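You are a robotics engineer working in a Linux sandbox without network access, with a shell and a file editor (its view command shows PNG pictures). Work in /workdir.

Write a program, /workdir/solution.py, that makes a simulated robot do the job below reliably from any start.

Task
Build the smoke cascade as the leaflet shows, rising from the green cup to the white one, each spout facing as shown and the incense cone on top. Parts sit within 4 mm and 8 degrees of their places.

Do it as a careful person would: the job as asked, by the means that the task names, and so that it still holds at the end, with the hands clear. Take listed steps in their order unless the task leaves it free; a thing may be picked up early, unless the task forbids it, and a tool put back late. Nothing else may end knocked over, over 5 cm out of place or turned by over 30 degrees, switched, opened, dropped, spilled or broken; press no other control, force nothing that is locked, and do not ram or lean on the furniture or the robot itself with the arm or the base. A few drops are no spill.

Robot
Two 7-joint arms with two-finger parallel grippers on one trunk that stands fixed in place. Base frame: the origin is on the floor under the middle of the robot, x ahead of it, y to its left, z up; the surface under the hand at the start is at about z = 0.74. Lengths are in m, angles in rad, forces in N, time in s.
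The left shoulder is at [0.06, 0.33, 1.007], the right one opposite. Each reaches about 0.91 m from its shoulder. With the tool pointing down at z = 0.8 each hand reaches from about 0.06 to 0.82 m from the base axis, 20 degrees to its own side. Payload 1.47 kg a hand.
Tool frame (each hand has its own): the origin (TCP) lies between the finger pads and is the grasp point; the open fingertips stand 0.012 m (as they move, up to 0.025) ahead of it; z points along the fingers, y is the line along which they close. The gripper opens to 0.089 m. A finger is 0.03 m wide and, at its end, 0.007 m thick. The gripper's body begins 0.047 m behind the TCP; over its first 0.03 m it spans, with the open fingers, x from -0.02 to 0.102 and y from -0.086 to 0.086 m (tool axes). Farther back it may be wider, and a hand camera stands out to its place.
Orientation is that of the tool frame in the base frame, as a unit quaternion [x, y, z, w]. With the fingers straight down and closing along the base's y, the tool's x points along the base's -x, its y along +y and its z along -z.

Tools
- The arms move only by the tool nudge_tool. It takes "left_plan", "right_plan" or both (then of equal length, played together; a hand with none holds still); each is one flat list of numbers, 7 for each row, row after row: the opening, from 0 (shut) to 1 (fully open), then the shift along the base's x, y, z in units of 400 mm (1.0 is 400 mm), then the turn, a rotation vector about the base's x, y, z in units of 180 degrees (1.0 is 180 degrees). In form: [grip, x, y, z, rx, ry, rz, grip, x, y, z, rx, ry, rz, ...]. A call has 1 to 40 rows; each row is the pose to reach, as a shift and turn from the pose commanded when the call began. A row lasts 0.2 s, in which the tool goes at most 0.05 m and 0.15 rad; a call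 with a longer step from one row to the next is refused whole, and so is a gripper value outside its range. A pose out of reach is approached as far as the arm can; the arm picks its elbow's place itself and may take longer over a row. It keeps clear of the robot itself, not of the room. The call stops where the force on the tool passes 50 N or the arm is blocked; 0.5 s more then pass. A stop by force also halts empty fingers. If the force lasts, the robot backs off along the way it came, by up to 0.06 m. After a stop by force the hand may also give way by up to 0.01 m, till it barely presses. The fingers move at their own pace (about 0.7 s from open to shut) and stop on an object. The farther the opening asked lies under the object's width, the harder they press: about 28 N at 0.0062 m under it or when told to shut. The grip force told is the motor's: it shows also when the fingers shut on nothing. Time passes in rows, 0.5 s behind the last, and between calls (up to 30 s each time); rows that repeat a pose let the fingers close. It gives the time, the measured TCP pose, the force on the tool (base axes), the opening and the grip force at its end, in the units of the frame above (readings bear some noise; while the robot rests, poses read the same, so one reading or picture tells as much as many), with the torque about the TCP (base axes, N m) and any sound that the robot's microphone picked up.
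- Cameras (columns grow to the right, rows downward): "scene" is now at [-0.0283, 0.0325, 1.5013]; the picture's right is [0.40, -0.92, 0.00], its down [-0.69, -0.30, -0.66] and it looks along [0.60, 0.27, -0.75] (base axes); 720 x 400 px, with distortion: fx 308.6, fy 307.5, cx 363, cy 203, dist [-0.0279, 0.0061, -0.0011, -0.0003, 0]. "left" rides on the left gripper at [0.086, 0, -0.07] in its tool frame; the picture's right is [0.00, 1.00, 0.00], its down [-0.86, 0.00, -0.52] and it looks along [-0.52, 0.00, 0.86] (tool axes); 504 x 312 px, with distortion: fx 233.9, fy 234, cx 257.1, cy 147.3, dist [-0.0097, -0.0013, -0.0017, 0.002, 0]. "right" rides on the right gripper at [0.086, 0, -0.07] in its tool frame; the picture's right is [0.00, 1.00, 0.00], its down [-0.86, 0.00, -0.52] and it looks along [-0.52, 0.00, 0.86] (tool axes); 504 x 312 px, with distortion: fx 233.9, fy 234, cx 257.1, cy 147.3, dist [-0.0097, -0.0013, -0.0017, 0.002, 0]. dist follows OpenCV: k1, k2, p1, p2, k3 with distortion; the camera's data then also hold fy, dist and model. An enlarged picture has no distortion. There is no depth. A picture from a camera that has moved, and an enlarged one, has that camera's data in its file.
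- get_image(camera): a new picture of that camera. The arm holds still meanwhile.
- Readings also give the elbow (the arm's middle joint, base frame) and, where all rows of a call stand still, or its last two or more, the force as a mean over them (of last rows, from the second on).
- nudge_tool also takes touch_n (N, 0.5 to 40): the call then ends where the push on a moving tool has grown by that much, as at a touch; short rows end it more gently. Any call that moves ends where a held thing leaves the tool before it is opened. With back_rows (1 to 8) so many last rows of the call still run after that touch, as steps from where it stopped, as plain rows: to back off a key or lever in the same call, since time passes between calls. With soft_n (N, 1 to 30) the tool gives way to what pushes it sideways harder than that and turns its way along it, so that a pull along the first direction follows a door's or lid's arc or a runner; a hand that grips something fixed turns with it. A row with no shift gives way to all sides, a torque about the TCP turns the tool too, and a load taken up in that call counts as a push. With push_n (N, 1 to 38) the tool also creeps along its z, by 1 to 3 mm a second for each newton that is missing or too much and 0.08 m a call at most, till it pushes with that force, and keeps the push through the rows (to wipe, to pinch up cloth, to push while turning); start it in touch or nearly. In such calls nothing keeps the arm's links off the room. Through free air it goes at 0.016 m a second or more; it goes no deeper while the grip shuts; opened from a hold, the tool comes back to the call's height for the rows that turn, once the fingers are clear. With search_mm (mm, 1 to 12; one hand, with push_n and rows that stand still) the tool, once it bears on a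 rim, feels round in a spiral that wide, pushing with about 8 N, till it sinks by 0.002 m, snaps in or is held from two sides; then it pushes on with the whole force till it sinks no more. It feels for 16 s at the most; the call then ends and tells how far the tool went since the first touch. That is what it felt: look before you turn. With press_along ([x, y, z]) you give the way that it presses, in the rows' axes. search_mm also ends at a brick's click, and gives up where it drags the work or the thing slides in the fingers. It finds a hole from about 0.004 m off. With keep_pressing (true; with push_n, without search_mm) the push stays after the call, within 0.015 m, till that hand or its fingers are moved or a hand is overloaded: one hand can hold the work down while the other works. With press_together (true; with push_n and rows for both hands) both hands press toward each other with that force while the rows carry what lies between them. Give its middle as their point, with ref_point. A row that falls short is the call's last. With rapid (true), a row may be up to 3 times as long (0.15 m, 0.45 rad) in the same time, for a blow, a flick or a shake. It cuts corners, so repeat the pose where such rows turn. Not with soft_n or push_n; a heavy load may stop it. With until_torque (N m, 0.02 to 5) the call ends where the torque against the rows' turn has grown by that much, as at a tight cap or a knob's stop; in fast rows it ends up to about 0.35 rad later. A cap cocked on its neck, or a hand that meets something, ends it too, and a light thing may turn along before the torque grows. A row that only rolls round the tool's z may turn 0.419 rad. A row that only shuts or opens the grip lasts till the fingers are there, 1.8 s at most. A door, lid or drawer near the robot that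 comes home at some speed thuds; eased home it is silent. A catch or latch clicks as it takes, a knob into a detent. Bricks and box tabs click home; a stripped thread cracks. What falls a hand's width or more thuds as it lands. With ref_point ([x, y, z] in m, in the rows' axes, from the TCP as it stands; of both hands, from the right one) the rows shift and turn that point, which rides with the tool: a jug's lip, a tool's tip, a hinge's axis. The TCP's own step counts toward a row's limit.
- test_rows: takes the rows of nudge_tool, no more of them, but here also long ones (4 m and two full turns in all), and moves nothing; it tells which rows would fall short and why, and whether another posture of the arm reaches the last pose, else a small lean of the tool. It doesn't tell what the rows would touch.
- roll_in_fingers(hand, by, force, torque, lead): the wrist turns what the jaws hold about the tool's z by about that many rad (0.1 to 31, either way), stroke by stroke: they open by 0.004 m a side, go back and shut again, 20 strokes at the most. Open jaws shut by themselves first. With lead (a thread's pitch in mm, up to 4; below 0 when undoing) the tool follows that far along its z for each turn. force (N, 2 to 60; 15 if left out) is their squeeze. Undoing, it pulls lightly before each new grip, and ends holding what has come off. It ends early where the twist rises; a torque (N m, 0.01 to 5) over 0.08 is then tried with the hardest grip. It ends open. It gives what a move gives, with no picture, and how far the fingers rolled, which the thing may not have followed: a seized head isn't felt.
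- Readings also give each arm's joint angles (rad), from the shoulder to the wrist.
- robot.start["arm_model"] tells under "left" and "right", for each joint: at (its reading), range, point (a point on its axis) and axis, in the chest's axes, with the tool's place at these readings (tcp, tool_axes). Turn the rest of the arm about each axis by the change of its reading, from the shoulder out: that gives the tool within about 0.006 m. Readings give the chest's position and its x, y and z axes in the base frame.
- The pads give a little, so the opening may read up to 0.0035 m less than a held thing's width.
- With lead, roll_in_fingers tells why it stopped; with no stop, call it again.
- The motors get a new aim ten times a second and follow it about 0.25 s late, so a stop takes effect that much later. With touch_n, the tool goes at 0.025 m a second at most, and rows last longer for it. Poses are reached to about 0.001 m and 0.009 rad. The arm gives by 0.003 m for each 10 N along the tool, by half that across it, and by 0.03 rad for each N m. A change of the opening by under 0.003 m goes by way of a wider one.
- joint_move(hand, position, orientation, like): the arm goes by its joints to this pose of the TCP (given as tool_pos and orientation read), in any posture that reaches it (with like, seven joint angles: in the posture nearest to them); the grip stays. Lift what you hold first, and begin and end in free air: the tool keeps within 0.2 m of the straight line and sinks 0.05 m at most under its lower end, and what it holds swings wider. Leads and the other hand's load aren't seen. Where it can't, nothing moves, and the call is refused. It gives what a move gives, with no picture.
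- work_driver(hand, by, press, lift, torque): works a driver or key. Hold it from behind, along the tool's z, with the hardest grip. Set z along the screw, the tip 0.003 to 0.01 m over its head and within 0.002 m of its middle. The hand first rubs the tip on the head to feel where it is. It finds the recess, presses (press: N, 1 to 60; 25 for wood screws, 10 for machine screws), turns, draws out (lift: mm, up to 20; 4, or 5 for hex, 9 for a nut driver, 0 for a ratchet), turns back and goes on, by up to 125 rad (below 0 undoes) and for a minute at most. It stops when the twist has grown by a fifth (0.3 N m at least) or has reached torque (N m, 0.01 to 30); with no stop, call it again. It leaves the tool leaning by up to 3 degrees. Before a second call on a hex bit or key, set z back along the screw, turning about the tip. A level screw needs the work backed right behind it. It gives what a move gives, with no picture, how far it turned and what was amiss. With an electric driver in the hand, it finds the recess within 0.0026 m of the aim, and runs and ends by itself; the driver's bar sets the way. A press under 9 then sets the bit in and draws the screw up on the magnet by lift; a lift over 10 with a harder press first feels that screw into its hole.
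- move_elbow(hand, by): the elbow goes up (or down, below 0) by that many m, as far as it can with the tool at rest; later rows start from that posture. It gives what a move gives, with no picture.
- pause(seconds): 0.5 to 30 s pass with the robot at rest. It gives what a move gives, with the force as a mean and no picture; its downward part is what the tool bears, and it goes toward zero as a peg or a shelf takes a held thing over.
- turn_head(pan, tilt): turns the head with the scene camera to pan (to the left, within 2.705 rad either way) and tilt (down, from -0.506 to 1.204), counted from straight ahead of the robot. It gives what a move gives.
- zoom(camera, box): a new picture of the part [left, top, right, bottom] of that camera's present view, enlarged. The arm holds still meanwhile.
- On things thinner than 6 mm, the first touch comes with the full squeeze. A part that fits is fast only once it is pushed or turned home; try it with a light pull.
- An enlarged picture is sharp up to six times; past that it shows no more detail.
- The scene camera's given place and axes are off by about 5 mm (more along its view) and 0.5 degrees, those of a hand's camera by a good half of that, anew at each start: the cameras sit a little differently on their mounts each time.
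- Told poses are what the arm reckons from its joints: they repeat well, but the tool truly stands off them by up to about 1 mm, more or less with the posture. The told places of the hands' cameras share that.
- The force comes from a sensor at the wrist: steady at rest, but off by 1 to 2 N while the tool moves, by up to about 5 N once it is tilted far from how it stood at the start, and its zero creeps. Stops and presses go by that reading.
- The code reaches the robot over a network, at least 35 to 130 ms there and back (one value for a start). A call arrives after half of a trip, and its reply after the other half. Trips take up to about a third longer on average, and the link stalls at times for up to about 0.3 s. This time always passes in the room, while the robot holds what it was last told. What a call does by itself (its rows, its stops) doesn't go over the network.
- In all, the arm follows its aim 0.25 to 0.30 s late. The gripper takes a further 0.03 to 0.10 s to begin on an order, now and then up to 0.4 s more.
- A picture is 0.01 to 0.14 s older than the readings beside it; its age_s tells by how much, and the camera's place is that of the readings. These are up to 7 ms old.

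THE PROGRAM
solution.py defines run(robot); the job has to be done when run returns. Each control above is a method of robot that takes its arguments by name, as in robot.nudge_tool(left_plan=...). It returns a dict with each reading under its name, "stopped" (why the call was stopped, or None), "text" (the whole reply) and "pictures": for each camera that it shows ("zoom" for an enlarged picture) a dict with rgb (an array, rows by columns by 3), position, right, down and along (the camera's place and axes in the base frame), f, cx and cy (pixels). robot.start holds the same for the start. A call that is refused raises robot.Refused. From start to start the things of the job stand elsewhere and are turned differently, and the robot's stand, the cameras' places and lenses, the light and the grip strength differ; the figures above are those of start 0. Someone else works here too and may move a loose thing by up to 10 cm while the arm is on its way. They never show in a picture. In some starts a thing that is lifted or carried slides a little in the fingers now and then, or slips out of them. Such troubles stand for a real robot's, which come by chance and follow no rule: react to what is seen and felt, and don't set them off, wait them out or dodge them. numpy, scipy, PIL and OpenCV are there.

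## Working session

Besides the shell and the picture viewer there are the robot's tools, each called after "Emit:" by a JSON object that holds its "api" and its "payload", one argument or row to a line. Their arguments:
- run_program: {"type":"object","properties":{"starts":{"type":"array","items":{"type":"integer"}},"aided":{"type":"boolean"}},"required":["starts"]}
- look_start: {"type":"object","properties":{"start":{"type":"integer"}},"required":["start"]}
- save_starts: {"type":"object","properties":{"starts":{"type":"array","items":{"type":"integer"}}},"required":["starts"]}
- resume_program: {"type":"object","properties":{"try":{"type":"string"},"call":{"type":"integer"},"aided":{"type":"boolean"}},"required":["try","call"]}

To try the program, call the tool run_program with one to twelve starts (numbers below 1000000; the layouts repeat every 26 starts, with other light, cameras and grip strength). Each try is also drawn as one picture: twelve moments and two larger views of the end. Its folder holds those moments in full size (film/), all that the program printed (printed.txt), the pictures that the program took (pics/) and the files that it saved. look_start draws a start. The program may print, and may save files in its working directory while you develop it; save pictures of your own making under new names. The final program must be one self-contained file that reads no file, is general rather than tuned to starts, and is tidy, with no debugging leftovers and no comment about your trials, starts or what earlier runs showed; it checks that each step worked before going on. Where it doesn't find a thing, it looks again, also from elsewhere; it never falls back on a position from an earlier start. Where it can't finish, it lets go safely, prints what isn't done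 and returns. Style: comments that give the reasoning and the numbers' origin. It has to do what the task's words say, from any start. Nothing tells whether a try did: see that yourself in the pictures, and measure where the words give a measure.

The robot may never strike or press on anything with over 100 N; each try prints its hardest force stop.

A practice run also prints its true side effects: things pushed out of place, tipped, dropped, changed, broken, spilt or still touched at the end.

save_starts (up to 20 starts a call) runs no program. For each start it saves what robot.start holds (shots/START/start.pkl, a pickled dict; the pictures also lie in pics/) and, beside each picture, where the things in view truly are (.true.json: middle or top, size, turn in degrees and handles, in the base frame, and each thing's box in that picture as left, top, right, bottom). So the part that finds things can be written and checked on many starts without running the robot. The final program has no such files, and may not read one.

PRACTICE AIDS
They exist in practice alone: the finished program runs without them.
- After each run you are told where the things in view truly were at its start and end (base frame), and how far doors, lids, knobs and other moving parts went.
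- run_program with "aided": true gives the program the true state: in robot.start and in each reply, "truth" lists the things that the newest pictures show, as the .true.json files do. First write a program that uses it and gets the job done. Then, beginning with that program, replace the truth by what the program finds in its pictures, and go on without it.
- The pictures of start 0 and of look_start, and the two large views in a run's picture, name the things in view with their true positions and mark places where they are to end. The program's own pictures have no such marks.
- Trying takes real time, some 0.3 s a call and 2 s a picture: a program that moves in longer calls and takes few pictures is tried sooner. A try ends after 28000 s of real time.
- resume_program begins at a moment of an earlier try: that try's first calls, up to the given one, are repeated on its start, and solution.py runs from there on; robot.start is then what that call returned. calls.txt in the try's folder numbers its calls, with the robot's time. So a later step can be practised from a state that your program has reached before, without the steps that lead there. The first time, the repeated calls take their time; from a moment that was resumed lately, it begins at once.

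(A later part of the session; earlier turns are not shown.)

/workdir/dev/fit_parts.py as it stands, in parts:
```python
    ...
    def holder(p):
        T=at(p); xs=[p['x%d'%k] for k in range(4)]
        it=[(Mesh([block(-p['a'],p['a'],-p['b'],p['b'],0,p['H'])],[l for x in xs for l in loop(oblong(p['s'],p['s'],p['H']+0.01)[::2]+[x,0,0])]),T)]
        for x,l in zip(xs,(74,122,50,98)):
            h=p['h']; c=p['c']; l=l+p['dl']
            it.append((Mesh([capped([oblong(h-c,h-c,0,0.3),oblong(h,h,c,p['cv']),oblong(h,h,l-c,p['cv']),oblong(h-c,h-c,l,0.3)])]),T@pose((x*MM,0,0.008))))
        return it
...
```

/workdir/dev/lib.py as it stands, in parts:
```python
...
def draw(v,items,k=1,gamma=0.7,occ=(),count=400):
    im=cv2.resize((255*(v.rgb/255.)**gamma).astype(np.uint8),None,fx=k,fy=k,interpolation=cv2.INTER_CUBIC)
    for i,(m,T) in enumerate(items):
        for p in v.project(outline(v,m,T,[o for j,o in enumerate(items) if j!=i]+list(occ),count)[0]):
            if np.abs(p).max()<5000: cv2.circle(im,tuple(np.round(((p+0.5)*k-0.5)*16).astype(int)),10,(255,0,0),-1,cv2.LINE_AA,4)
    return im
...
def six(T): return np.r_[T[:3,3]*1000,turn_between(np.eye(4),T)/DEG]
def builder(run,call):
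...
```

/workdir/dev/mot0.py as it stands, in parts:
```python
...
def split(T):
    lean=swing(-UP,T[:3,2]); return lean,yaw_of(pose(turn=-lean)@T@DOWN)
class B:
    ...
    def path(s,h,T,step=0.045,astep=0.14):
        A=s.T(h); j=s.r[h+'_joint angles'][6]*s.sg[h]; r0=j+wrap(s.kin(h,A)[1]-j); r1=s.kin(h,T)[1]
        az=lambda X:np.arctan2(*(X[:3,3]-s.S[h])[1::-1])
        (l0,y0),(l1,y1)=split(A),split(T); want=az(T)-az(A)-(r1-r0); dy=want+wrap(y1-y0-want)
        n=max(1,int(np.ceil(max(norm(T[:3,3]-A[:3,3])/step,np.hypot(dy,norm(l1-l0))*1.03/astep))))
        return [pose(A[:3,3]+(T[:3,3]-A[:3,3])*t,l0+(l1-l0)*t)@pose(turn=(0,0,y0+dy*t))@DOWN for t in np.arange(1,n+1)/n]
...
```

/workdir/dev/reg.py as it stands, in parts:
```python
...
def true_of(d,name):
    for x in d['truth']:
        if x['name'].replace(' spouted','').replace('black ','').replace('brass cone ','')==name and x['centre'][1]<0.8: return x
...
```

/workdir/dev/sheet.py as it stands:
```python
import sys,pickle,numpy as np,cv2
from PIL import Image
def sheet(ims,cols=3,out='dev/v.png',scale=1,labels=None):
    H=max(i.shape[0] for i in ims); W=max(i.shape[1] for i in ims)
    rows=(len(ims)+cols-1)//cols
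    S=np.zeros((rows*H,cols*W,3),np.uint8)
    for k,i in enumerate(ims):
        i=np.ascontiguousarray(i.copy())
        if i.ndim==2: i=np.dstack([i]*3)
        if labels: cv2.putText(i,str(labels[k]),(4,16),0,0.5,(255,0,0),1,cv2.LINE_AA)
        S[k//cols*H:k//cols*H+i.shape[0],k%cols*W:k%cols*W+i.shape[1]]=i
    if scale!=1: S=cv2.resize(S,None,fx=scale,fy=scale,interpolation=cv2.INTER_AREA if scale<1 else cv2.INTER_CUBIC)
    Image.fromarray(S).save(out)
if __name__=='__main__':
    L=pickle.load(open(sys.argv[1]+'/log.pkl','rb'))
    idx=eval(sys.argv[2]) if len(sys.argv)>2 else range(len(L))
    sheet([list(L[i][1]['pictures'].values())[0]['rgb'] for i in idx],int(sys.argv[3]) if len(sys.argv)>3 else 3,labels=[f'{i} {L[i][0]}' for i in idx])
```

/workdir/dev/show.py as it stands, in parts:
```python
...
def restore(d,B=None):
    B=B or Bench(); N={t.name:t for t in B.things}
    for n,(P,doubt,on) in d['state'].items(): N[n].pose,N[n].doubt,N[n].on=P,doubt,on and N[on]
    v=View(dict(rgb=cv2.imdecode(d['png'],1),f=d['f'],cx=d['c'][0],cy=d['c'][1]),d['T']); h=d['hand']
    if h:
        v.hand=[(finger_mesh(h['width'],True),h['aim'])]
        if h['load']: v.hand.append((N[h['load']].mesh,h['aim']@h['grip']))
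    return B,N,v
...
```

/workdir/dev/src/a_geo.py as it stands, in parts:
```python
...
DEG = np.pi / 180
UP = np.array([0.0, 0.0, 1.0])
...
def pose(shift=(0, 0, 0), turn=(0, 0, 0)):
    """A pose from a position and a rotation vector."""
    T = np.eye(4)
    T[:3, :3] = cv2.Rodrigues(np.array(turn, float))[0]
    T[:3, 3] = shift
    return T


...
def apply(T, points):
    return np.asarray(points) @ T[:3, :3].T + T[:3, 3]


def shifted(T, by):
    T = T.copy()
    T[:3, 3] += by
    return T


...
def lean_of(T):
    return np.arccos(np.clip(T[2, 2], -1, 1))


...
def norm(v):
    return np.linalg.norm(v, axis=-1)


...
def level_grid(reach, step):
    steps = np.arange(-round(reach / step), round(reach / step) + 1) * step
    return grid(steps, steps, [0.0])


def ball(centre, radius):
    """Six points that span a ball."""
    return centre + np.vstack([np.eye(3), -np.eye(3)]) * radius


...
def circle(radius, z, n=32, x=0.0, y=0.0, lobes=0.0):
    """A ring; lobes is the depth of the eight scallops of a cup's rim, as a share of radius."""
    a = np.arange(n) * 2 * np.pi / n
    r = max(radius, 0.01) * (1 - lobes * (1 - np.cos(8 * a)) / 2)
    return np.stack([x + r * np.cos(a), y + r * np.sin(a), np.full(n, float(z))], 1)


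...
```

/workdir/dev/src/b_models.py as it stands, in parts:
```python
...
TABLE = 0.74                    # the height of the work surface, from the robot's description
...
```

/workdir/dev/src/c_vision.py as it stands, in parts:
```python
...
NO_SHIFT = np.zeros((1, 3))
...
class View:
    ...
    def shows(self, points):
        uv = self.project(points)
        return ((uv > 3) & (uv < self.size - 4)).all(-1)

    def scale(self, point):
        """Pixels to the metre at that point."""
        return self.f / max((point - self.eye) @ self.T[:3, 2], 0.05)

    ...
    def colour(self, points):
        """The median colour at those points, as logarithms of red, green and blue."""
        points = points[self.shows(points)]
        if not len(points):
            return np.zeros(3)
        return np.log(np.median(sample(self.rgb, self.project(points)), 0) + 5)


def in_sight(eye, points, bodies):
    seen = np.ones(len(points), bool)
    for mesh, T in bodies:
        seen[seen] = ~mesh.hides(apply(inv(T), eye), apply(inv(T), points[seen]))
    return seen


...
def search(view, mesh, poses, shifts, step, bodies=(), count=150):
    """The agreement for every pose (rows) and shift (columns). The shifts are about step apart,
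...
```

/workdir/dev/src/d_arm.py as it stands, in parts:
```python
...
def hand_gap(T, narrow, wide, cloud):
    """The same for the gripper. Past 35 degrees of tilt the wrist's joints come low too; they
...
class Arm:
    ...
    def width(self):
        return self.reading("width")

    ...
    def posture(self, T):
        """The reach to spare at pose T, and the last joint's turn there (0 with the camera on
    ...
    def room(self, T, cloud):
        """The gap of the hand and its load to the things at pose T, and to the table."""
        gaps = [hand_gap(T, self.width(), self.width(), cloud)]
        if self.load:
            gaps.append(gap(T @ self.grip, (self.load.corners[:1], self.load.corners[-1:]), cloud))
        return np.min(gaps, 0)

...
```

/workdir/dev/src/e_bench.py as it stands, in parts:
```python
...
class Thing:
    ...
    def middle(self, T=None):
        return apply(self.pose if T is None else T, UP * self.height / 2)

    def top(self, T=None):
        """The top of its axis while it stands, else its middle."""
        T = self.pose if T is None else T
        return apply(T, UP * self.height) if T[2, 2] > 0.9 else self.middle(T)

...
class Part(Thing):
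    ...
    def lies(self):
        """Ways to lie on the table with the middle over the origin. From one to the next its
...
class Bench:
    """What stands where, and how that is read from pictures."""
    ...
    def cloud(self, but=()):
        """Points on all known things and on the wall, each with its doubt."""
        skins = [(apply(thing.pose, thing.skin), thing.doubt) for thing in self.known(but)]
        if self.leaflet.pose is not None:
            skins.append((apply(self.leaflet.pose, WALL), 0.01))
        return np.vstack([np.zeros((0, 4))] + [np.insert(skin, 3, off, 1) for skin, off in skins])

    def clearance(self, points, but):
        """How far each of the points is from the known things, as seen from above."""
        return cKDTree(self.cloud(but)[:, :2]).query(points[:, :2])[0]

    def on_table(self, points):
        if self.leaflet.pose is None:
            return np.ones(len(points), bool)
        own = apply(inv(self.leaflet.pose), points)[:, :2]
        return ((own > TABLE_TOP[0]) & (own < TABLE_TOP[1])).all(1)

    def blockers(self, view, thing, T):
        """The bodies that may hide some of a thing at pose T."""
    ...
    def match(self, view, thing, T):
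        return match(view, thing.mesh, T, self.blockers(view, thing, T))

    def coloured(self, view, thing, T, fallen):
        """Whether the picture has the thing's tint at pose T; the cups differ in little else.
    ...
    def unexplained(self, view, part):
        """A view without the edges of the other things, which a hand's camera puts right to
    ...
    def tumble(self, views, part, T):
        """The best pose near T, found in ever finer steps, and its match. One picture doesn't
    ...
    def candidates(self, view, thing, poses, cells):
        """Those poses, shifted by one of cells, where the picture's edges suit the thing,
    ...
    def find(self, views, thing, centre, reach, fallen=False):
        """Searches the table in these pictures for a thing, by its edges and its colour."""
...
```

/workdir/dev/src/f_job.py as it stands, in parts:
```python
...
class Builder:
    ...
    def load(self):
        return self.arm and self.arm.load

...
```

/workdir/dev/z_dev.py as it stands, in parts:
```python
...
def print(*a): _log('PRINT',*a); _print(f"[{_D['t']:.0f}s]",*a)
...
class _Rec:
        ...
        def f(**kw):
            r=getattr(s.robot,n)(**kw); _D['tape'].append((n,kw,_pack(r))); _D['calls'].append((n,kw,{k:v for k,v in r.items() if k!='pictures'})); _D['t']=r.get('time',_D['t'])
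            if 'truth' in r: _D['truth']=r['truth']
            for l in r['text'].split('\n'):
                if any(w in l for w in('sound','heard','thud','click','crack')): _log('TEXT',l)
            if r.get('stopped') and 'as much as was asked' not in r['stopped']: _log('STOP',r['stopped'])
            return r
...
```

```bash
cd /workdir/dev; cat > q20.py <<'E'
from show import *
V=load('052')['vis']; Tt=V[224]['out']; ims=[]
for i,d in enumerate(V):
    if d['kind']!='find' or not 19<i<224: continue
    B,N,v=restore(d); p=N['white cup']
    if not v.shows(p.middle(Tt)[None])[0]: continue
    p.on=None; u=B.unexplained(v,p); T,sc=B.tumble([u],p,Tt)
    bodies=B.blockers(v,p,T)
    skin=apply(T,p.skin[::len(p.skin)//80+1]); skin=skin[in_sight(v.eye,skin,[(p.mesh,T),*bodies])]
    table=np.vstack([circle(p.radius+o,TABLE,32,*p.middle(T)[:2]) for o in (0.02,0.05,0.09,0.13)]); table=table[in_sight(v.eye,table,bodies)&v.shows(table)][:32]
    r,g,b=v.colour(skin)-v.colour(table)
    O=d['out']; so=B.tumble([u],p,O)[1] if O is not None else 0
    print(i,'hand' if v.hand else 'head',f'true {sc:.2f} share {B.match(u,p,T)[1]:.2f} col {B.coloured(u,p,T,True)}',np.array([g,r-g,b-g]),f'chosen {so:.2f}',None if O is None else p.middle(O)*1000,'px/mm %.1f'%(v.scale(p.middle(T))/1000))
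    if len(ims)<6: ims.append(cv2.resize(draw(v,[(p.mesh,T)]+([(p.mesh,O)] if O is not None else []),1,count=120),(504,312)))
sheet(ims,3,'v.png')
E
python3 q20.py
```

```text
20 hand true 0.64 share 1.00 col True [-0.31  0.03 -0.07] chosen 0.26 [553.43  -1.56 764.65] px/mm 1.2
25 hand true 0.74 share 1.00 col True [-0.25  0.02 -0.06] chosen 0.53 [437.18  88.12 759.76] px/mm 1.2
30 hand true 0.64 share 1.00 col True [-0.27  0.03 -0.08] chosen 0.69 [370.12  59.31 758.52] px/mm 1.1
33 head true 0.61 share 1.00 col True [-0.16  0.03 -0.07] chosen 0.00 [407.43 460.87 775.11] px/mm 1.1
39 hand true 0.60 share 1.00 col True [-0.28  0.01 -0.08] chosen 0.44 [406.98 -69.5  774.17] px/mm 1.3
42 hand true 0.69 share 0.82 col True [-0.33  0.02 -0.07] chosen 0.52 [359.66   1.38 774.77] px/mm 1.7
93 head true 0.64 share 1.00 col True [-0.13  0.03 -0.06] chosen 0.00 [407.51 460.96 775.04] px/mm 1.1
129 hand true 0.72 share 1.00 col True [-0.2   0.02 -0.04] chosen 0.00 None px/mm 1.3
130 hand true 0.69 share 1.00 col True [-0.22  0.02 -0.04] chosen 0.00 None px/mm 1.5
143 head true 0.63 share 1.00 col True [-0.18  0.03 -0.07] chosen 0.00 [408.03 460.57 774.13] px/mm 1.1
156 hand true 0.70 share 1.00 col True [-0.29  0.04 -0.07] chosen 0.49 [395.59 -69.84 763.42] px/mm 1.5
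160 hand true 0.67 share 0.83 col True [-0.27  0.01 -0.04] chosen 0.56 [378.67  66.06 760.16] px/mm 1.5
163 hand true 0.51 share 0.60 col True [-0.12  0.01 -0.06] chosen 0.47 [406.42  12.29 774.56] px/mm 1.6
167 hand true 0.61 share 1.00 col True [-0.14  0.02 -0.06] chosen 0.67 [448.76  93.   767.29] px/mm 1.1
197 head true 0.59 share 1.00 col True [-0.13  0.03 -0.07] chosen 0.51 [ 435.56 -464.08  760.02] px/mm 1.1
220 hand true 0.68 share 1.00 col True [-0.22  0.01 -0.06] chosen 0.43 [418.24 -34.63 775.39] px/mm 1.5
223 hand true 0.64 share 1.00 col True [-0.34  0.04 -0.1 ] chosen 0.52 [491.54 -81.74 757.67] px/mm 1.5
```

View /workdir/dev/v.png

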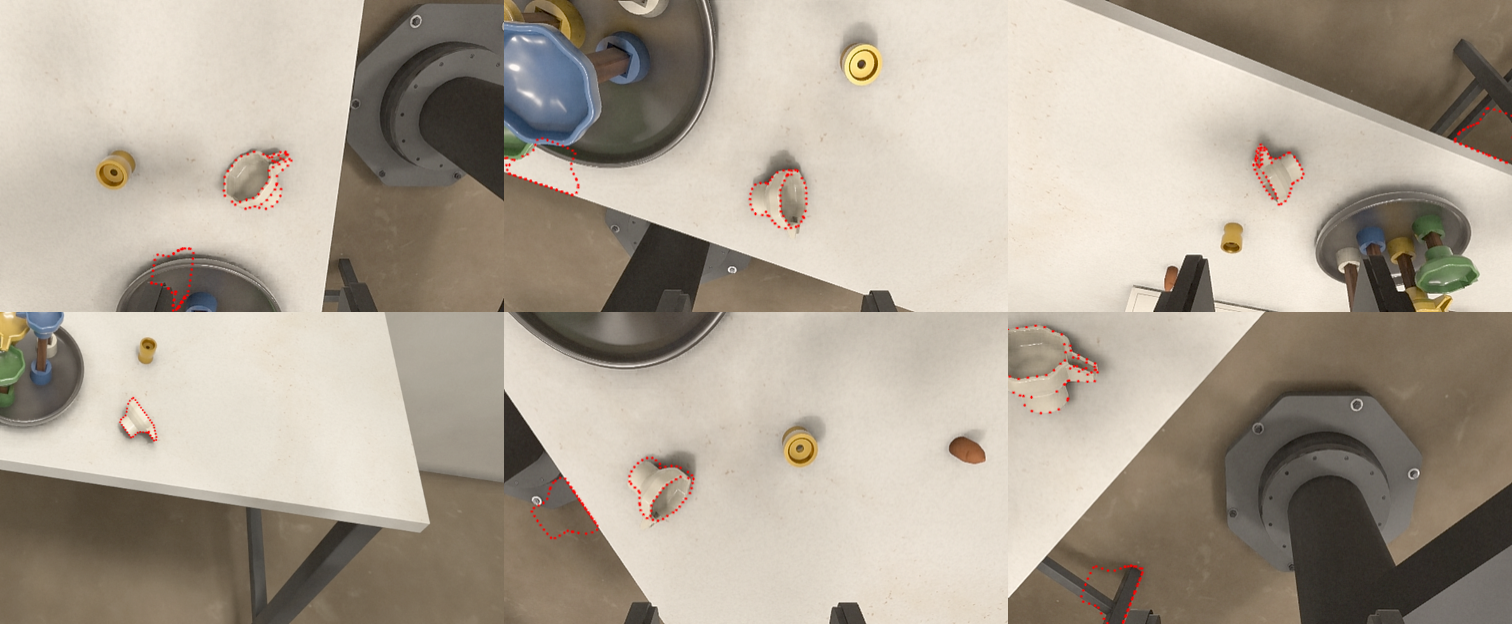

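```bash
cd /workdir/dev; cat > q21.py <<'E'
from show import *
V=load('052')['vis']; Tt=V[224]['out']
def cellsfor(B,p,d):
    centre,reach=d['extra']
    cells = level_grid(reach, p.step) + [*centre[:2], 0]
    cells = cells[(norm((cells - centre)[:, :2]) < reach) & B.on_table(cells)]
    raised = cells[B.clearance(cells, [B.leaflet, *B.parts]) < 0.01]
    return np.vstack([cells, raised + UP * B.holder.height])
for i in (20,25,30,33,39,42,129,130,156,160,167,220,223):
    d=V[i]; B,N,v=restore(d); p=N['white cup']; p.on=None; u=B.unexplained(v,p)
    out=[]; sc=[]
    for k,T in enumerate(itertools.islice(B.candidates(u,p,list(p.lies()),cellsfor(B,p,d)),150)):
        s=search(u,p.mesh,[T],NO_SHIFT,p.step,count=100)[0,0]; sc.append(s)
        off=norm((p.middle(T)-p.middle(Tt))[:2])
        if off<0.025: P,m=B.tumble([u],p,T); out.append(f'rank{k} s{s:.2f} off{off*1000:.0f} lean{lean_of(T)/DEG:.0f}->{lean_of(P)/DEG:.0f} m{m:.2f} col{B.coloured(u,p,T,True)}')
    print(i,len(sc),'top',np.array(sc[:3]),'at truth %.2f'%search(u,p.mesh,[B.tumble([u],p,Tt)[0]],NO_SHIFT,p.step,count=100)[0,0],'dist %.0f'%(norm((d['extra'][0]-p.middle(Tt))[:2])*1000),out)
E
python3 q21.py; cat reg4.py | head -40
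```

```text
20 24 top [0.33 0.33 0.28] at truth 0.52 dist 5 ['rank0 s0.33 off18 lean90->94 m0.33 colTrue', 'rank10 s0.26 off15 lean90->97 m0.27 colTrue']
25 27 top [0.46 0.33 0.3 ] at truth 0.65 dist 5 ['rank0 s0.46 off14 lean0->6 m0.43 colTrue', 'rank14 s0.15 off11 lean180->178 m0.29 colTrue']
30 22 top [0.35 0.26 0.22] at truth 0.58 dist 5 ['rank0 s0.35 off25 lean90->95 m0.28 colTrue', 'rank2 s0.22 off5 lean90->89 m0.32 colTrue']
33 21 top [0.51 0.34 0.33] at truth 0.45 dist 170 ['rank0 s0.51 off12 lean0->15 m0.38 colTrue', 'rank10 s0.22 off20 lean60->56 m0.28 colTrue', 'rank17 s0.26 off17 lean120->118 m0.19 colTrue']
39 18 top [0.41 0.37 0.33] at truth 0.54 dist 69 ['rank0 s0.41 off11 lean60->78 m0.41 colTrue', 'rank5 s0.24 off13 lean90->94 m0.19 colTrue']
42 16 top [0.29 0.36 0.28] at truth 0.52 dist 149 ['rank0 s0.29 off8 lean0->12 m0.39 colTrue']
129 10 top [0.36 0.18 0.26] at truth 0.68 dist 69 ['rank0 s0.36 off8 lean60->62 m0.33 colTrue', 'rank4 s0.23 off14 lean90->91 m0.21 colTrue', 'rank6 s0.30 off21 lean60->61 m0.26 colTrue']
130 10 top [0.37 0.31 0.16] at truth 0.56 dist 149 ['rank0 s0.37 off4 lean0->5 m0.33 colTrue']
156 8 top [0.43 0.25 0.28] at truth 0.66 dist 69 ['rank0 s0.43 off18 lean0->18 m0.38 colTrue', 'rank1 s0.25 off15 lean180->171 m0.27 colTrue']
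160 21 top [0.41 0.26 0.2 ] at truth 0.49 dist 149 ['rank10 s0.19 off24 lean150->142 m0.24 colTrue', 'rank12 s0.25 off5 lean0->6 m0.43 colTrue']
167 23 top [0.31 0.22 0.3 ] at truth 0.53 dist 215 ['rank0 s0.31 off22 lean60->51 m0.48 colTrue']
220 9 top [0.37 0.26 0.24] at truth 0.62 dist 149 ['rank0 s0.37 off4 lean0->9 m0.27 colTrue', 'rank7 s0.17 off25 lean150->127 m0.16 colTrue']
223 9 top [0.43 0.32 0.33] at truth 0.58 dist 69 ['rank0 s0.43 off18 lean0->5 m0.52 colTrue', 'rank1 s0.32 off9 lean60->52 m0.41 colTrue', 'rank8 s0.13 off12 lean60->62 m0.31 colTrue']
# re-run the survey's head search for the loose parts on all logged tiles
from reg import *
def one4(f):
    L=pickle.load(open(f,'rb')); V=L['vis']; run=f.split('/')[3]; B=Bench(); out=[]
    idx=[i for i,d in enumerate(V) if d['kind']=='find' and d['name']=='stem holder'][:4]
    if len(idx)<4: return []
    try: views=[restore(V[i],B)[2] for i in idx]
    except Exception as e: return []
    tr={}
    for c in L['calls']:
        for x in c[2].get('truth',[]): tr.setdefault(x['name'].replace(' spouted','').replace('black ','').replace('brass cone ',''),x)
    centre=B.basin.middle(); t0=time.time()
    if B.find(views,B.holder,centre,0.55): B.sort_stems(max(views, key=lambda view: view.shows(apply(B.holder.pose, B.holder.skin) + UP * 0.05).sum()))
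    for t in B.parts:
        if t not in B.stems: B.find(views,t,centre,0.6)
    for t in B.parts+[B.holder]:
        if t.name not in tr: continue
        e=999 if t.pose is None else norm(apply(t.pose,t.corners.mean(0))-tr[t.name]['centre'])*1000
        y=0 if t.pose is None or not t.period else wrap(yaw_of(t.pose)-tr[t.name]['yaw']*DEG,t.period)/DEG
        out.append((run,t.name,e,y,time.time()-t0))
    return out
if __name__=='__main__':
    fs=[f for p in sys.argv[1:] for f in sorted(glob.glob(f'/workdir/runs/{p}*/log.pkl'))]
    R=[x for r in Pool(2).map(one4,fs,1) for x in r]; E=np.array([x[2:] for x in R])
    print(len({x[0] for x in R}),'surveys',len(R),'things; err 50/95%',np.percentile(E[:,0],[50,95]),'yaw>23:',(abs(E[:,1])>23).sum(),'time',E[:,2].mean())
    for x in R:
        if x[2]>18 or abs(x[3])>23: print(x[0],x[1],round(x[2]),round(x[3]))
```

```bash
cd /workdir/dev; cat reg.py reg3.py; nproc; ls -d ../runs/*/log.pkl | wc -l; du -sh ../runs; df -h /workdir | tail -1; grep -l "pin " ../runs/*/dev.txt | wc -l; grep -h " pin " ../runs/0[3-5]*/dev.txt | awk '{for(i=4;i<=NF;i++) if($i=="True"||$i=="False"){print $5,$6,$i;break}}' | sed 's/True True/True/; s/False False/False/' | sort | uniq -c
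```

```text
# re-run logged vision calls with the current source: python3 reg.py KIND PATTERN...
from show import *
from multiprocessing import Pool
import os; os.environ['OMP_NUM_THREADS']='1'; cv2.setNumThreads(1)
def true_of(d,name):
    for x in d['truth']:
        if x['name'].replace(' spouted','').replace('black ','').replace('brass cone ','')==name and x['centre'][1]<0.8: return x
def one(a):
    kind,f=a; L=pickle.load(open(f,'rb')); B=Bench(); out=[]; V=L.get('vis',[]); run=f.split('/')[3]
    for i,d in enumerate(V):
        if d.get('kind')!=kind or d['name']=='leaflet': continue
        x=true_of(d,d['name'])
        if x is None: continue
        _,N,v=restore(d,B); t=N[d['name']]; t0=time.time()
        if kind=='grip':
            h=d['hand']; a=Arm.__new__(Arm); a.aim,a.grip,a.load=h['aim'],h['grip'],t; a.squeezes=lambda:True; b=Builder.__new__(Builder); b.bench=B
            if t.support.pose is not None and norm((a.aim@a.grip-t.goal())[:3,3])<0.008: v.hand.insert(0,(t.support.mesh,t.support.pose)); seat='_seated'
            else: seat=''
            try: b.check_grip(a,v,margin=0.2); ok=True
            except Trouble: ok=False
            T=a.aim@a.grip; m=match(v,t.mesh,T,v.hand[:-1])[0]; e0=norm(apply(h['aim']@h['grip'],t.corners.mean(0))-x['centre'])
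        elif kind=='track':
            res=[]; f0=B.settle; B.settle=lambda *a:(res.append(Bench.settle(B,*a)),res[-1])[1]; e0=norm(apply(t.pose,t.corners.mean(0))-x['centre'])
            ok=B.track(v,t); T=t.pose if ok else res[-1][0]; m=res[-1][1]
        e=(apply(T,t.corners.mean(0))-x['centre'])*1000
        out.append((run,i,t.name.split()[-1]+(seat if kind=='grip' else ''),ok,float(m),e,e0*1000,abs(lean_of(T)/DEG-x['tilt']),time.time()-t0))
    return out
if __name__=='__main__':
    fs=[f for p in sys.argv[2:] for f in sorted(glob.glob(f'/workdir/runs/{p}*/log.pkl'))]
    R=[r for o in Pool(2).map(one,[(sys.argv[1],f) for f in fs],1) for r in o]
    for n in sorted({r[2] for r in R}):
        G=[r for r in R if r[2]==n and norm(r[5])<4.5]; X=[r for r in R if r[2]==n and norm(r[5])>=4.5]
        print(n,len(G),'m',np.percentile([r[4] for r in G],[0,3,10,50]),'err',np.percentile([norm(r[5]) for r in G],[50,95]),'lean',np.percentile([r[7] for r in G],[95,100]),'t',round(np.mean([r[8] for r in G]),2),'rejected',sum(not r[3] for r in G))
        print('   bad:',' '.join(f"{r[0][1:3]}/{r[0][-2:]}:{r[1]}{'!' if r[3] else ''}({r[4]:.2f},{r[6]:.0f}>{norm(r[5]):.0f})" for r in X))
        if sys.argv[1]=='grip': print('   fixed:',' '.join(f"{r[0][1:3]}/{r[0][-2:]}:{r[1]}({r[6]:.0f}>{norm(r[5]):.0f})" for r in G if r[6]>4.5))
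# first grip checks of stems under outline variants
from reg import *
def variant(length,k):
    rings = oblong(4.8, 4.8, 0), oblong(6, 6, 1.2, 1.2), oblong(6, 6, length - 1.2, 1.2), oblong(4.8, 4.8, length)
    return Mesh([capped(rings)], {'low':loop(rings[1]) + loop(rings[2]),'none':[],'both':loop(rings[2])+loop(rings[3]),'up':loop(rings[3])}[k])
def two(f):
    L=pickle.load(open(f,'rb')); B=Bench(); out=[]; V=L.get('vis',[]); run=f.split('/')[3]; seen=set()
    for i,d in enumerate(V):
        if d.get('kind')!='grip' or 'stem' not in d['name'] or d['name'] in seen: continue
        seen.add(d['name']); x=true_of(d,d['name'])
        if x is None: continue
        _,N,v=restore(d,B); t=N[d['name']]; h=d['hand']; row=[]
        def err(T): e=h['aim'][:3,:3].T@(apply(T,t.corners.mean(0))-x['centre'])*1000; return [(apply(T,t.corners.mean(0))-x['centre'])[2]*1000,e[0],lean_of(T)/DEG-x['tilt']]
        row.append(err(h['aim']@h['grip'])+[0])
        for k in K:
            t.mesh=variant(t.height*1000,k); a=Arm.__new__(Arm); a.aim,a.grip,a.load=h['aim'],h['grip'],t; a.squeezes=lambda:True; b=Builder.__new__(Builder); b.bench=B
            try: b.check_grip(a,v,margin=0.2)
            except Trouble: pass
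            T=a.aim@a.grip; row.append(err(T)+[match(v,t.mesh,T,v.hand[:-1])[0]])
        out.append((f'{run[1:3]}/{run[-2:]}:{i}',np.array(row)))
    return out
K=['low','none','both','up']
if __name__=='__main__':
    fs=[f for p in sys.argv[1:] for f in sorted(glob.glob(f'/workdir/runs/{p}*/log.pkl'))]
    R=[r for o in Pool(2).map(two,fs,1) for r in o]; A=np.array([r[1] for r in R]); print(len(R))
    for j,k in enumerate(['taken']+K):
        a=A[:,j]; print(k,'z mean/sd/95/max',np.r_[a[:,0].mean(),a[:,0].std(),np.percentile(abs(a[:,0]),[95,100])],'x',np.r_[a[:,1].mean(),a[:,1].std()],'lean',np.percentile(abs(a[:,2]),[50,95,100]),'m',np.percentile(a[:,3],[0,5,50]),[f'{r[0]}({r[1][j,0]:.1f})' for r in R if abs(r[1][j,0])>2.2])
2
153
14G	../runs
/dev/vda        252G   16G   66G  19% /
63
     12 blue cup True
      1 collar False
     20 collar True
     15 green cup True
     43 incense cone False
     16 incense cone True
     20 long stem False
     10 long stem True
      3 longest stem False
      6 longest stem True
      3 short stem False
     25 short stem True
     38 shortest stem False
     22 shortest stem True
     55 white cup False
     18 white cup True
     12 yellow cup True
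```

```bash
cd /workdir/dev; cat > mkset.py <<'E'
# regression set for the search for fallen parts
from reg import *
def one(f):
    try: V=pickle.load(open(f,'rb'))['vis']
    except Exception: return []
    out=[]; run=f.split('/')[3]; B=Bench(); last={}
    for i,d in enumerate(V):
        if d.get('kind')!='find' or d['name'] in('basin','leaflet','stem holder') or 'truth' not in d: continue
        x=true_of(d,d['name'])
        if x is None or x['tilt']<12: continue
        try: _,N,v=restore(d,B)
        except Exception: continue
        c=np.array(x['centre']); p=N[d['name']]; centre,reach=d['extra']
        if c[2]<0.74 or norm((c-centre)[:2])>reach-0.005 or not v.shows(ball(c,p.radius*0.5)).all(): continue
        p.on=None
        if not in_sight(v.eye,c[None],B.blockers(v,p,pose(c-UP*p.height/2)))[0]: continue
        out.append((run,i,{k:d[k] for k in d if k!='truth'},c,x['tilt']))
    return out
if __name__=='__main__':
    fs=sorted(os.path.dirname(f)+'/log.pkl' for f in glob.glob('/workdir/runs/*/dev.txt') if ' pin ' in open(f).read())
    R=[r for o in Pool(2).map(one,fs,1) for r in o]; pickle.dump(R,open('fallen.pkl','wb'))
    print(len(R),collections.Counter((r[2]['name'],bool(r[2]['hand'])) for r in R))
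E
time python3 mkset.py
cat > reg5.py <<'E'
from reg import *
exec(open(sys.argv[1]).read() if len(sys.argv)>1 else '')
R=pickle.load(open('fallen.pkl','rb')); B=Bench()
def one(k):
    run,i,d,c,tilt=R[k]; _,N,v=restore(d,B); p=N[d['name']]; p.on=None; t0=time.time()
    ok=B.find([v],p,*d['extra'],True)
    return norm((p.middle()-c)[:2])*1000 if ok else -1,time.time()-t0
if __name__=='__main__':
    O=np.array(Pool(2).map(one,range(len(R)),1)); good=(O[:,0]>=0)&(O[:,0]<22)
    print('good',good.sum(),'wrong',(O[:,0]>=22).sum(),'none',(O[:,0]<0).sum(),'time',O[:,1].mean())
    print([f"{k}:{R[k][0][:3]}/{R[k][2]['name'][:8]}{'' if R[k][2]['hand'] else 'H'}:{O[k,0]:.0f}" for k in np.flatnonzero(~good)])
E
time python3 reg5.py
```

```text
329 Counter({('incense cone', True): 52, ('shortest stem', True): 42, ('short stem', True): 36, ('white cup', True): 35, ('incense cone', False): 34, ('green cup', True): 23, ('blue cup', True): 21, ('longest stem', True): 17, ('yellow cup', True): 15, ('long stem', True): 15, ('shortest stem', False): 10, ('collar', True): 10, ('blue cup', False): 8, ('white cup', False): 5, ('collar', False): 3, ('long stem', False): 2, ('yellow cup', False): 1})
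Still running in the background as job /tmp/bash_jobs.1000/a0a8eae69dae (pid 14894).
real	0m13.950s
user	0m20.880s
sys	0m4.019s
```

```bash
cat /tmp/bash_jobs.1000/a0a8eae69dae/stdout | tail -3
```

```text
329 Counter({('incense cone', True): 52, ('shortest stem', True): 42, ('short stem', True): 36, ('white cup', True): 35, ('incense cone', False): 34, ('green cup', True): 23, ('blue cup', True): 21, ('longest stem', True): 17, ('yellow cup', True): 15, ('long stem', True): 15, ('shortest stem', False): 10, ('collar', True): 10, ('blue cup', False): 8, ('white cup', False): 5, ('collar', False): 3, ('long stem', False): 2, ('yellow cup', False): 1})
good 214 wrong 37 none 78 time 5.124417027441564
['4:025/yellow c:-1', '7:025/long steH:-1', '15:025/shortestH:325', '16:025/shortestH:-1', '17:025/shortestH:325', '18:025/shortestH:-1', '19:025/shortestH:-1', '20:025/shortestH:-1', '21:025/shortestH:325', '22:025/shortestH:-1', '23:025/shortestH:-1', '24:025/shortestH:-1', '34:025/shortest:91', '38:025/shortest:-1', '45:025/blue cupH:-1', '46:025/blue cupH:-1', '47:025/blue cupH:-1', '48:025/blue cupH:309', '50:025/blue cup:-1', '51:025/blue cupH:-1', '52:025/blue cupH:-1', '53:025/blue cupH:-1', '54:025/blue cupH:-1', '58:026/green cu:-1', '66:026/white cu:72', '67:026/white cu:79', '68:026/white cu:194', '72:026/shortest:27', '79:026/short st:-1', '86:026/white cu:159', '112:027/white cu:105', '114:027/collar:-1', '117:027/shortest:116', '131:032/yellow c:-1', '133:032/yellow c:-1', '142:032/incense :-1', '144:032/incense :-1', '146:032/incense :-1', '148:032/incense :-1', '150:032/incense :-1', '183:035/longest :115', '186:035/incense H:-1', '187:035/incense H:-1', '188:035/incense H:-1', '189:035/incense H:-1', '195:035/incense H:-1', '196:035/incense H:-1', '197:035/incense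 H:-1', '198:035/incense H:-1', '200:035/incense H:-1', '201:035/incense H:-1', '202:035/incense H:-1', '203:035/incense H:-1', '211:035/incense H:-1', '212:035/incense H:-1', '213:035/incense H:-1', '214:035/incense H:-1', '219:035/incense H:-1', '220:035/incense H:-1', '221:035/incense H:-1', '222:035/incense H:-1', '226:035/longest :49', '227:035/longest :145', '230:035/white cu:38', '232:035/white cu:-1', '233:035/white cu:-1', '234:035/white cu:23', '235:035/collar:-1', '237:035/yellow c:29', '238:035/yellow cH:36', '261:039/shortest:129', '264:042/blue cup:-1', '267:042/incense :-1', '268:042/incense :-1', '269:042/incense :170', '270:042/incense H:-1', '271:042/incense H:-1', '272:042/incense :178', '273:042/incense H:-1', '274:042/incense H:-1', '275:042/incense :-1', '276:042/incense :-1', '277:042/incense :-1', '278:042/incense H:-1', '279:042/incense H:-1', '280:042/incense :175', '281:042/incense H:-1', '282:042/incense H:-1', '283:042/incense :-1', '284:042/incense H:-1', '285:042/incense H:-1', '286:042/incense :-1', '287:042/incense H:-1', '288:042/incense H:-1', '289:042/incense :-1', '290:042/incense :-1', '291:042/incense H:-1', '292:042/incense H:-1', '293:042/incense :175', '300:042/long ste:186', '302:042/blue cup:-1', '313:052/white cu:217', '314:052/white cu:119', '315:052/white cu:179', '316:052/white cu:179', '317:052/white cuH:238', '318:052/white cu:67', '319:052/white cu:143', '320:052/white cuH:239', '321:052/white cu:-1', '322:052/white cu:-1', '323:052/white cuH:378', '324:052/white cu:78', '325:052/white cuH:378', '326:052/white cu:75']
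```

```bash
cd /workdir/dev; cat > reg6.py <<'E'
from reg import *
R=pickle.load(open('fallen.pkl','rb')); B=Bench(); n=collections.Counter(); keep=[]
for k,r in enumerate(R):
    key=(r[0],r[2]['name'],tuple(np.round(r[3],2)),bool(r[2]['hand'])); n[key]+=1
    if n[key]<=(3 if r[2]['hand'] else 1): keep.append(k)
def cellsfor(B,p,d):
    centre,reach=d['extra']
    cells = level_grid(reach, p.step) + [*centre[:2], 0]
    cells = cells[(norm((cells - centre)[:, :2]) < reach) & B.on_table(cells)]
    raised = cells[B.clearance(cells, [B.leaflet, *B.parts]) < 0.01]
    return np.vstack([cells, raised + UP * B.holder.height])
def one(k):
    run,i,d,c,tilt=R[k]; _,N,v=restore(d,B); p=N[d['name']]; p.on=None; u=B.unexplained(v,p); out=[]
    for T in itertools.islice(B.candidates(u,p,list(p.lies()),cellsfor(B,p,d)),40):
        bodies=B.blockers(u,p,T); col=B.coloured(u,p,T,True); vis=in_sight(u.eye,p.top(T)[None],bodies)[0]
        off=norm((p.middle(T)-c)[:2]); P,m=B.tumble([u],p,T) if (col and vis) or off<0.025 else (T,0)
        out.append(dict(T=T,P=P,m=m,col=col,vis=vis,off=off,off2=norm((p.middle(P)-c)[:2]),share=B.match(u,p,P)[1]))
    return k,out
if __name__=='__main__':
    print(len(keep)); O=Pool(2).map(one,keep,1); pickle.dump(O,open('cands.pkl','wb'))
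E
time timeout 570 python3 reg6.py
```

```text
215
real	9m30.017s
user	0m0.937s
sys	0m0.130s
```

```bash
cd /workdir/dev; pkill -f reg6.py; export OMP_NUM_THREADS=1 OPENBLAS_NUM_THREADS=1; nohup python3 reg6.py > reg6.out 2>&1 &
cd /workdir/dev; cat > q22.py <<'E'
from lib import *
L=load('052'); print(sorted(L['states'])[:6])
b,N=builder('052',14); a=b.arm; p=a.load; cloud=b.bench.cloud(); print(p.name,six(a.aim),a.width())
for up in (0,0.025,0.05,0.08,0.12,0.17,0.23):
    T=shifted(a.aim,UP*up); print(up,a.room(T,cloud)*1000,hand_gap(T,a.width(),a.width(),cloud)*1000,a.posture(T))
for i in range(10,17): c=L['calls'][i]; print(i,c[0],c[2]['left_width'],c[2]['left_gripper_force'],np.array(c[2]['left_tool_pos'])*1000,c[2]['left_wrist_force'])
E
OMP_NUM_THREADS=1 OPENBLAS_NUM_THREADS=1 python3 q22.py
```

```text
[0, 6, 14, 17, 35, 49]
white cup [ 593.36  104.3   823.77   62.38 -152.71    8.77] 0.0452
0 [-2.2  18.22] [ 7.47 57.59] (np.float64(0.11194232273296156), np.float64(2.030485949735634))
0.025 [-7.41 43.22] [ 1.32 82.59] (np.float64(0.108420905515621), np.float64(2.0200801965093307))
0.05 [-15.24  68.22] [ 12.01 107.59] (np.float64(0.10378380556749611), np.float64(2.0095689698221006))
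0.08 [ 1.14 98.22] [ 21.27 137.59] (np.float64(0.09678682260222327), np.float64(1.9968173309944461))
0.12 [ 21.7  138.22] [ 30.   177.59] (np.float64(0.08512521605918832), np.float64(1.9795831876772556))
0.17 [ 30.   188.22] [ 30.   227.59] (np.float64(0.06703232697233918), np.float64(1.9576737580136978))
0.23 [ 30.   248.22] [ 30.   287.59] (np.float64(0.04063532865318886), np.float64(1.930857858253058))
10 nudge_tool 0.0519 0.0 [593.9 103.8 819.8] [0.1, 0.2, -0.1]
11 nudge_tool 0.0519 0.0 [593.9 103.6 794.7] [0.2, -0.1, -0.1]
12 nudge_tool 0.0452 22.0 [594.  103.6 795. ] [0.2, 0.0, 0.2]
13 nudge_tool 0.0452 21.9 [593.6 103.3 822.9] [0.2, 0.0, -0.6]
14 nudge_tool 0.0452 22.0 [621.1 168.3 872.5] [0.3, 0.2, -0.5]
15 nudge_tool 0.0249 0.1 [ 528.7  139.  1049.9] [-0.3, 0.4, 0.5]
16 pause 0.0249 0.0 [ 529.4  137.7 1049.5] [0.0, 0.2, 0.0]
```

```bash
cd /workdir/dev; for i in $(seq 56); do pgrep -f reg6.py >/dev/null || break; sleep 10; done; cat reg6.out; ls -la cands.pkl
```

```text
215
-rw-r--r-- 1 agent agent 1871634 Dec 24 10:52 cands.pkl
```

```bash
cd /workdir/dev; cat > q23.py <<'E'
import pickle,numpy as np,collections
R=pickle.load(open('fallen.pkl','rb')); O=pickle.load(open('cands.pkl','rb')); C=collections.Counter()
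for k,out in O:
    ok=[o for o in out if o['col'] and o['vis']]; name=R[k][2]['name']; hand=bool(R[k][2]['hand'])
    sel=None; best=0.4
    for o in ok:
        if o['m']>best: best,sel=o['m'],o
        if o['m']>0.72: break
    good=sel is not None and sel['off2']<0.022
    C[hand,good]+=1
    if not good:
        tr=[f"r{j}{'' if o['col'] else '!col'}{'' if o['vis'] else '!vis'}:{o['m']:.2f}/{o['off2']*1000:.0f}" for j,o in enumerate(out) if min(o['off'],o['off2'])<0.022][:3]
        print(k,R[k][0][:3],R[k][0][-3:],name,'' if hand else 'HEAD',f't{R[k][4]} z{R[k][3][2]*1000:.0f}','true',tr,'| won',sel and f"r{[id(o) for o in out].index(id(sel))}:{sel['m']:.2f} sh{sel['share']:.1f}",len(out))
print(C)
E
python3 q23.py
```

```text
4 025 t27 yellow cup  t54 z763 true ['r0!col:0.53/6', 'r5!col:0.28/10'] | won None 17
15 025 t30 shortest stem HEAD t90 z770 true [] | won r22:0.42 sh0.4 39
34 025 t45 shortest stem  t90 z746 true ['r0!col:0.71/1', 'r23!col:0.20/18'] | won r17:0.48 sh0.4 40
38 025 t45 shortest stem  t90 z746 true ['r0!col:0.84/1', 'r1!col:0.47/8', 'r13:0.23/20'] | won None 30
45 025 t45 blue cup HEAD t20 z765 true [] | won None 13
50 025 t45 blue cup  t20 z765 true ['r2:0.37/8', 'r7:0.32/4', 'r8:0.39/13'] | won None 17
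58 026 t53 green cup  t51 z758 true ['r1:0.39/11', 'r2:0.38/12', 'r16:0.37/10'] | won None 17
66 026 t53 white cup  t72 z763 true ['r0:0.45/18', 'r9:0.33/9'] | won r6:0.48 sh1.0 23
67 026 t53 white cup  t72 z763 true ['r0:0.44/10', 'r3:0.31/12', 'r14:0.32/5'] | won r10:0.52 sh1.0 22
68 026 t53 white cup  t72 z763 true ['r0:0.37/23', 'r2:0.40/2', 'r17:0.22/18'] | won r8:0.41 sh0.8 20
72 026 t56 shortest stem  t90 z746 true ['r0!col:0.48/4', 'r9!col:0.43/1', 'r16!col:0.36/8'] | won r2:0.40 sh1.0 29
79 026 t71 short stem  t90 z746 true ['r0!col:0.59/8', 'r1!col:0.29/21'] | won None 14
86 026 t71 white cup  t40 z755 true ['r0:0.43/14', 'r3:0.28/4'] | won r1:0.49 sh1.0 14
112 027 t62 white cup  t60 z757 true ['r1:0.44/10', 'r17:0.33/9'] | won r0:0.68 sh0.9 27
114 027 t62 collar  t89 z751 true ['r0!col:0.60/3', 'r6!col:0.54/7', 'r12!col:0.41/7'] | won None 40
117 027 t68 shortest stem  t90 z746 true ['r0!col:0.49/2', 'r8:0.36/14', 'r13!col:0.38/13'] | won r11:0.42 sh0.7 24
131 032 t10 yellow cup  t140 z772 true ['r0:0.22/18', 'r1:0.37/12', 'r6:0.27/10'] | won None 26
133 032 t10 yellow cup  t54 z763 true ['r0!col:0.50/15', 'r1:0.29/11'] | won None 28
142 032 t10 incense cone  t90 z756 true [] | won None 40
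183 035 t33 longest stem  t90 z746 true ['r0!col:0.89/1', 'r15:0.32/17', 'r17!col:0.64/4'] | won r23:0.48 sh0.7 40
186 035 t33 incense cone HEAD t90 z756 true [] | won None 40
226 035 t38 longest stem  t76 z761 true ['r0:0.56/20', 'r6:0.70/4'] | won r2:0.79 sh0.7 24
227 035 t38 longest stem  t76 z761 true ['r0:0.42/5', 'r1:0.33/22', 'r6:0.40/8'] | won r26:0.71 sh0.7 40
230 035 t38 white cup  t180 z756 true ['r2:0.57/7', 'r12:0.41/14'] | won r9:0.62 sh0.7 16
232 035 t38 white cup  t61 z757 true ['r0:0.37/15'] | won None 19
233 035 t38 white cup  t61 z757 true ['r0:0.38/14', 'r1:0.33/14'] | won None 16
234 035 t38 white cup  t61 z757 true ['r0:0.53/23', 'r2:0.35/9'] | won r0:0.53 sh1.0 26
235 035 t38 collar  t89 z751 true ['r0!col:0.59/9', 'r3!col:0.34/5', 'r13!col:0.61/10'] | won None 40
237 035 t42 yellow cup  t54 z758 true ['r1:0.35/12', 'r23:0.21/18'] | won r7:0.49 sh0.8 29
238 035 t42 yellow cup HEAD t54 z758 true ['r2:0.37/18'] | won r16:0.43 sh1.0 17
261 039 t56 shortest stem  t90 z746 true ['r0!col:0.55/3', 'r1:0.39/13', 'r2:0.38/27'] | won r9:0.55 sh0.6 20
264 042 t51 blue cup  t57 z763 true ['r0:0.40/8', 'r1!col:0.40/8', 'r2:0.24/4'] | won None 7
267 042 t52 incense cone  t62 z820 true ['r20!col!vis:-0.03/26'] | won None 40
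268 042 t52 incense cone  t62 z820 true [] | won None 40
269 042 t52 incense cone  t62 z820 true ['r11!col!vis:0.19/15', 'r34!col:0.41/16'] | won r17:0.43 sh0.7 40
270 042 t52 incense cone HEAD t62 z820 true [] | won None 40
300 042 t55 long stem  t90 z746 true ['r0:0.47/17', 'r2:0.43/5', 'r4:0.41/17'] | won r7:0.51 sh0.6 36
302 042 t55 blue cup  t57 z757 true ['r0:0.28/6', 'r2:0.29/18', 'r20:0.17/18'] | won None 29
313 052 131 white cup  t67 z759 true ['r6:0.34/6', 'r14:0.43/18', 'r30:0.23/15'] | won r24:0.44 sh0.6 35
314 052 131 white cup  t60 z757 true ['r0:0.33/19', 'r10:0.27/6'] | won r7:0.42 sh0.6 24
315 052 131 white cup  t60 z757 true ['r0:0.43/20', 'r14:0.29/12'] | won r17:0.55 sh0.6 27
316 052 131 white cup  t60 z757 true ['r0:0.28/16', 'r2:0.32/3'] | won r5:0.72 sh0.8 22
317 052 131 white cup HEAD t60 z757 true ['r0:0.38/13', 'r10:0.28/16', 'r15:0.33/11'] | won r5:0.51 sh1.0 21
Counter({(True, np.True_): 168, (True, False): 37, (False, np.False_): 6, (False, np.True_): 4})
```

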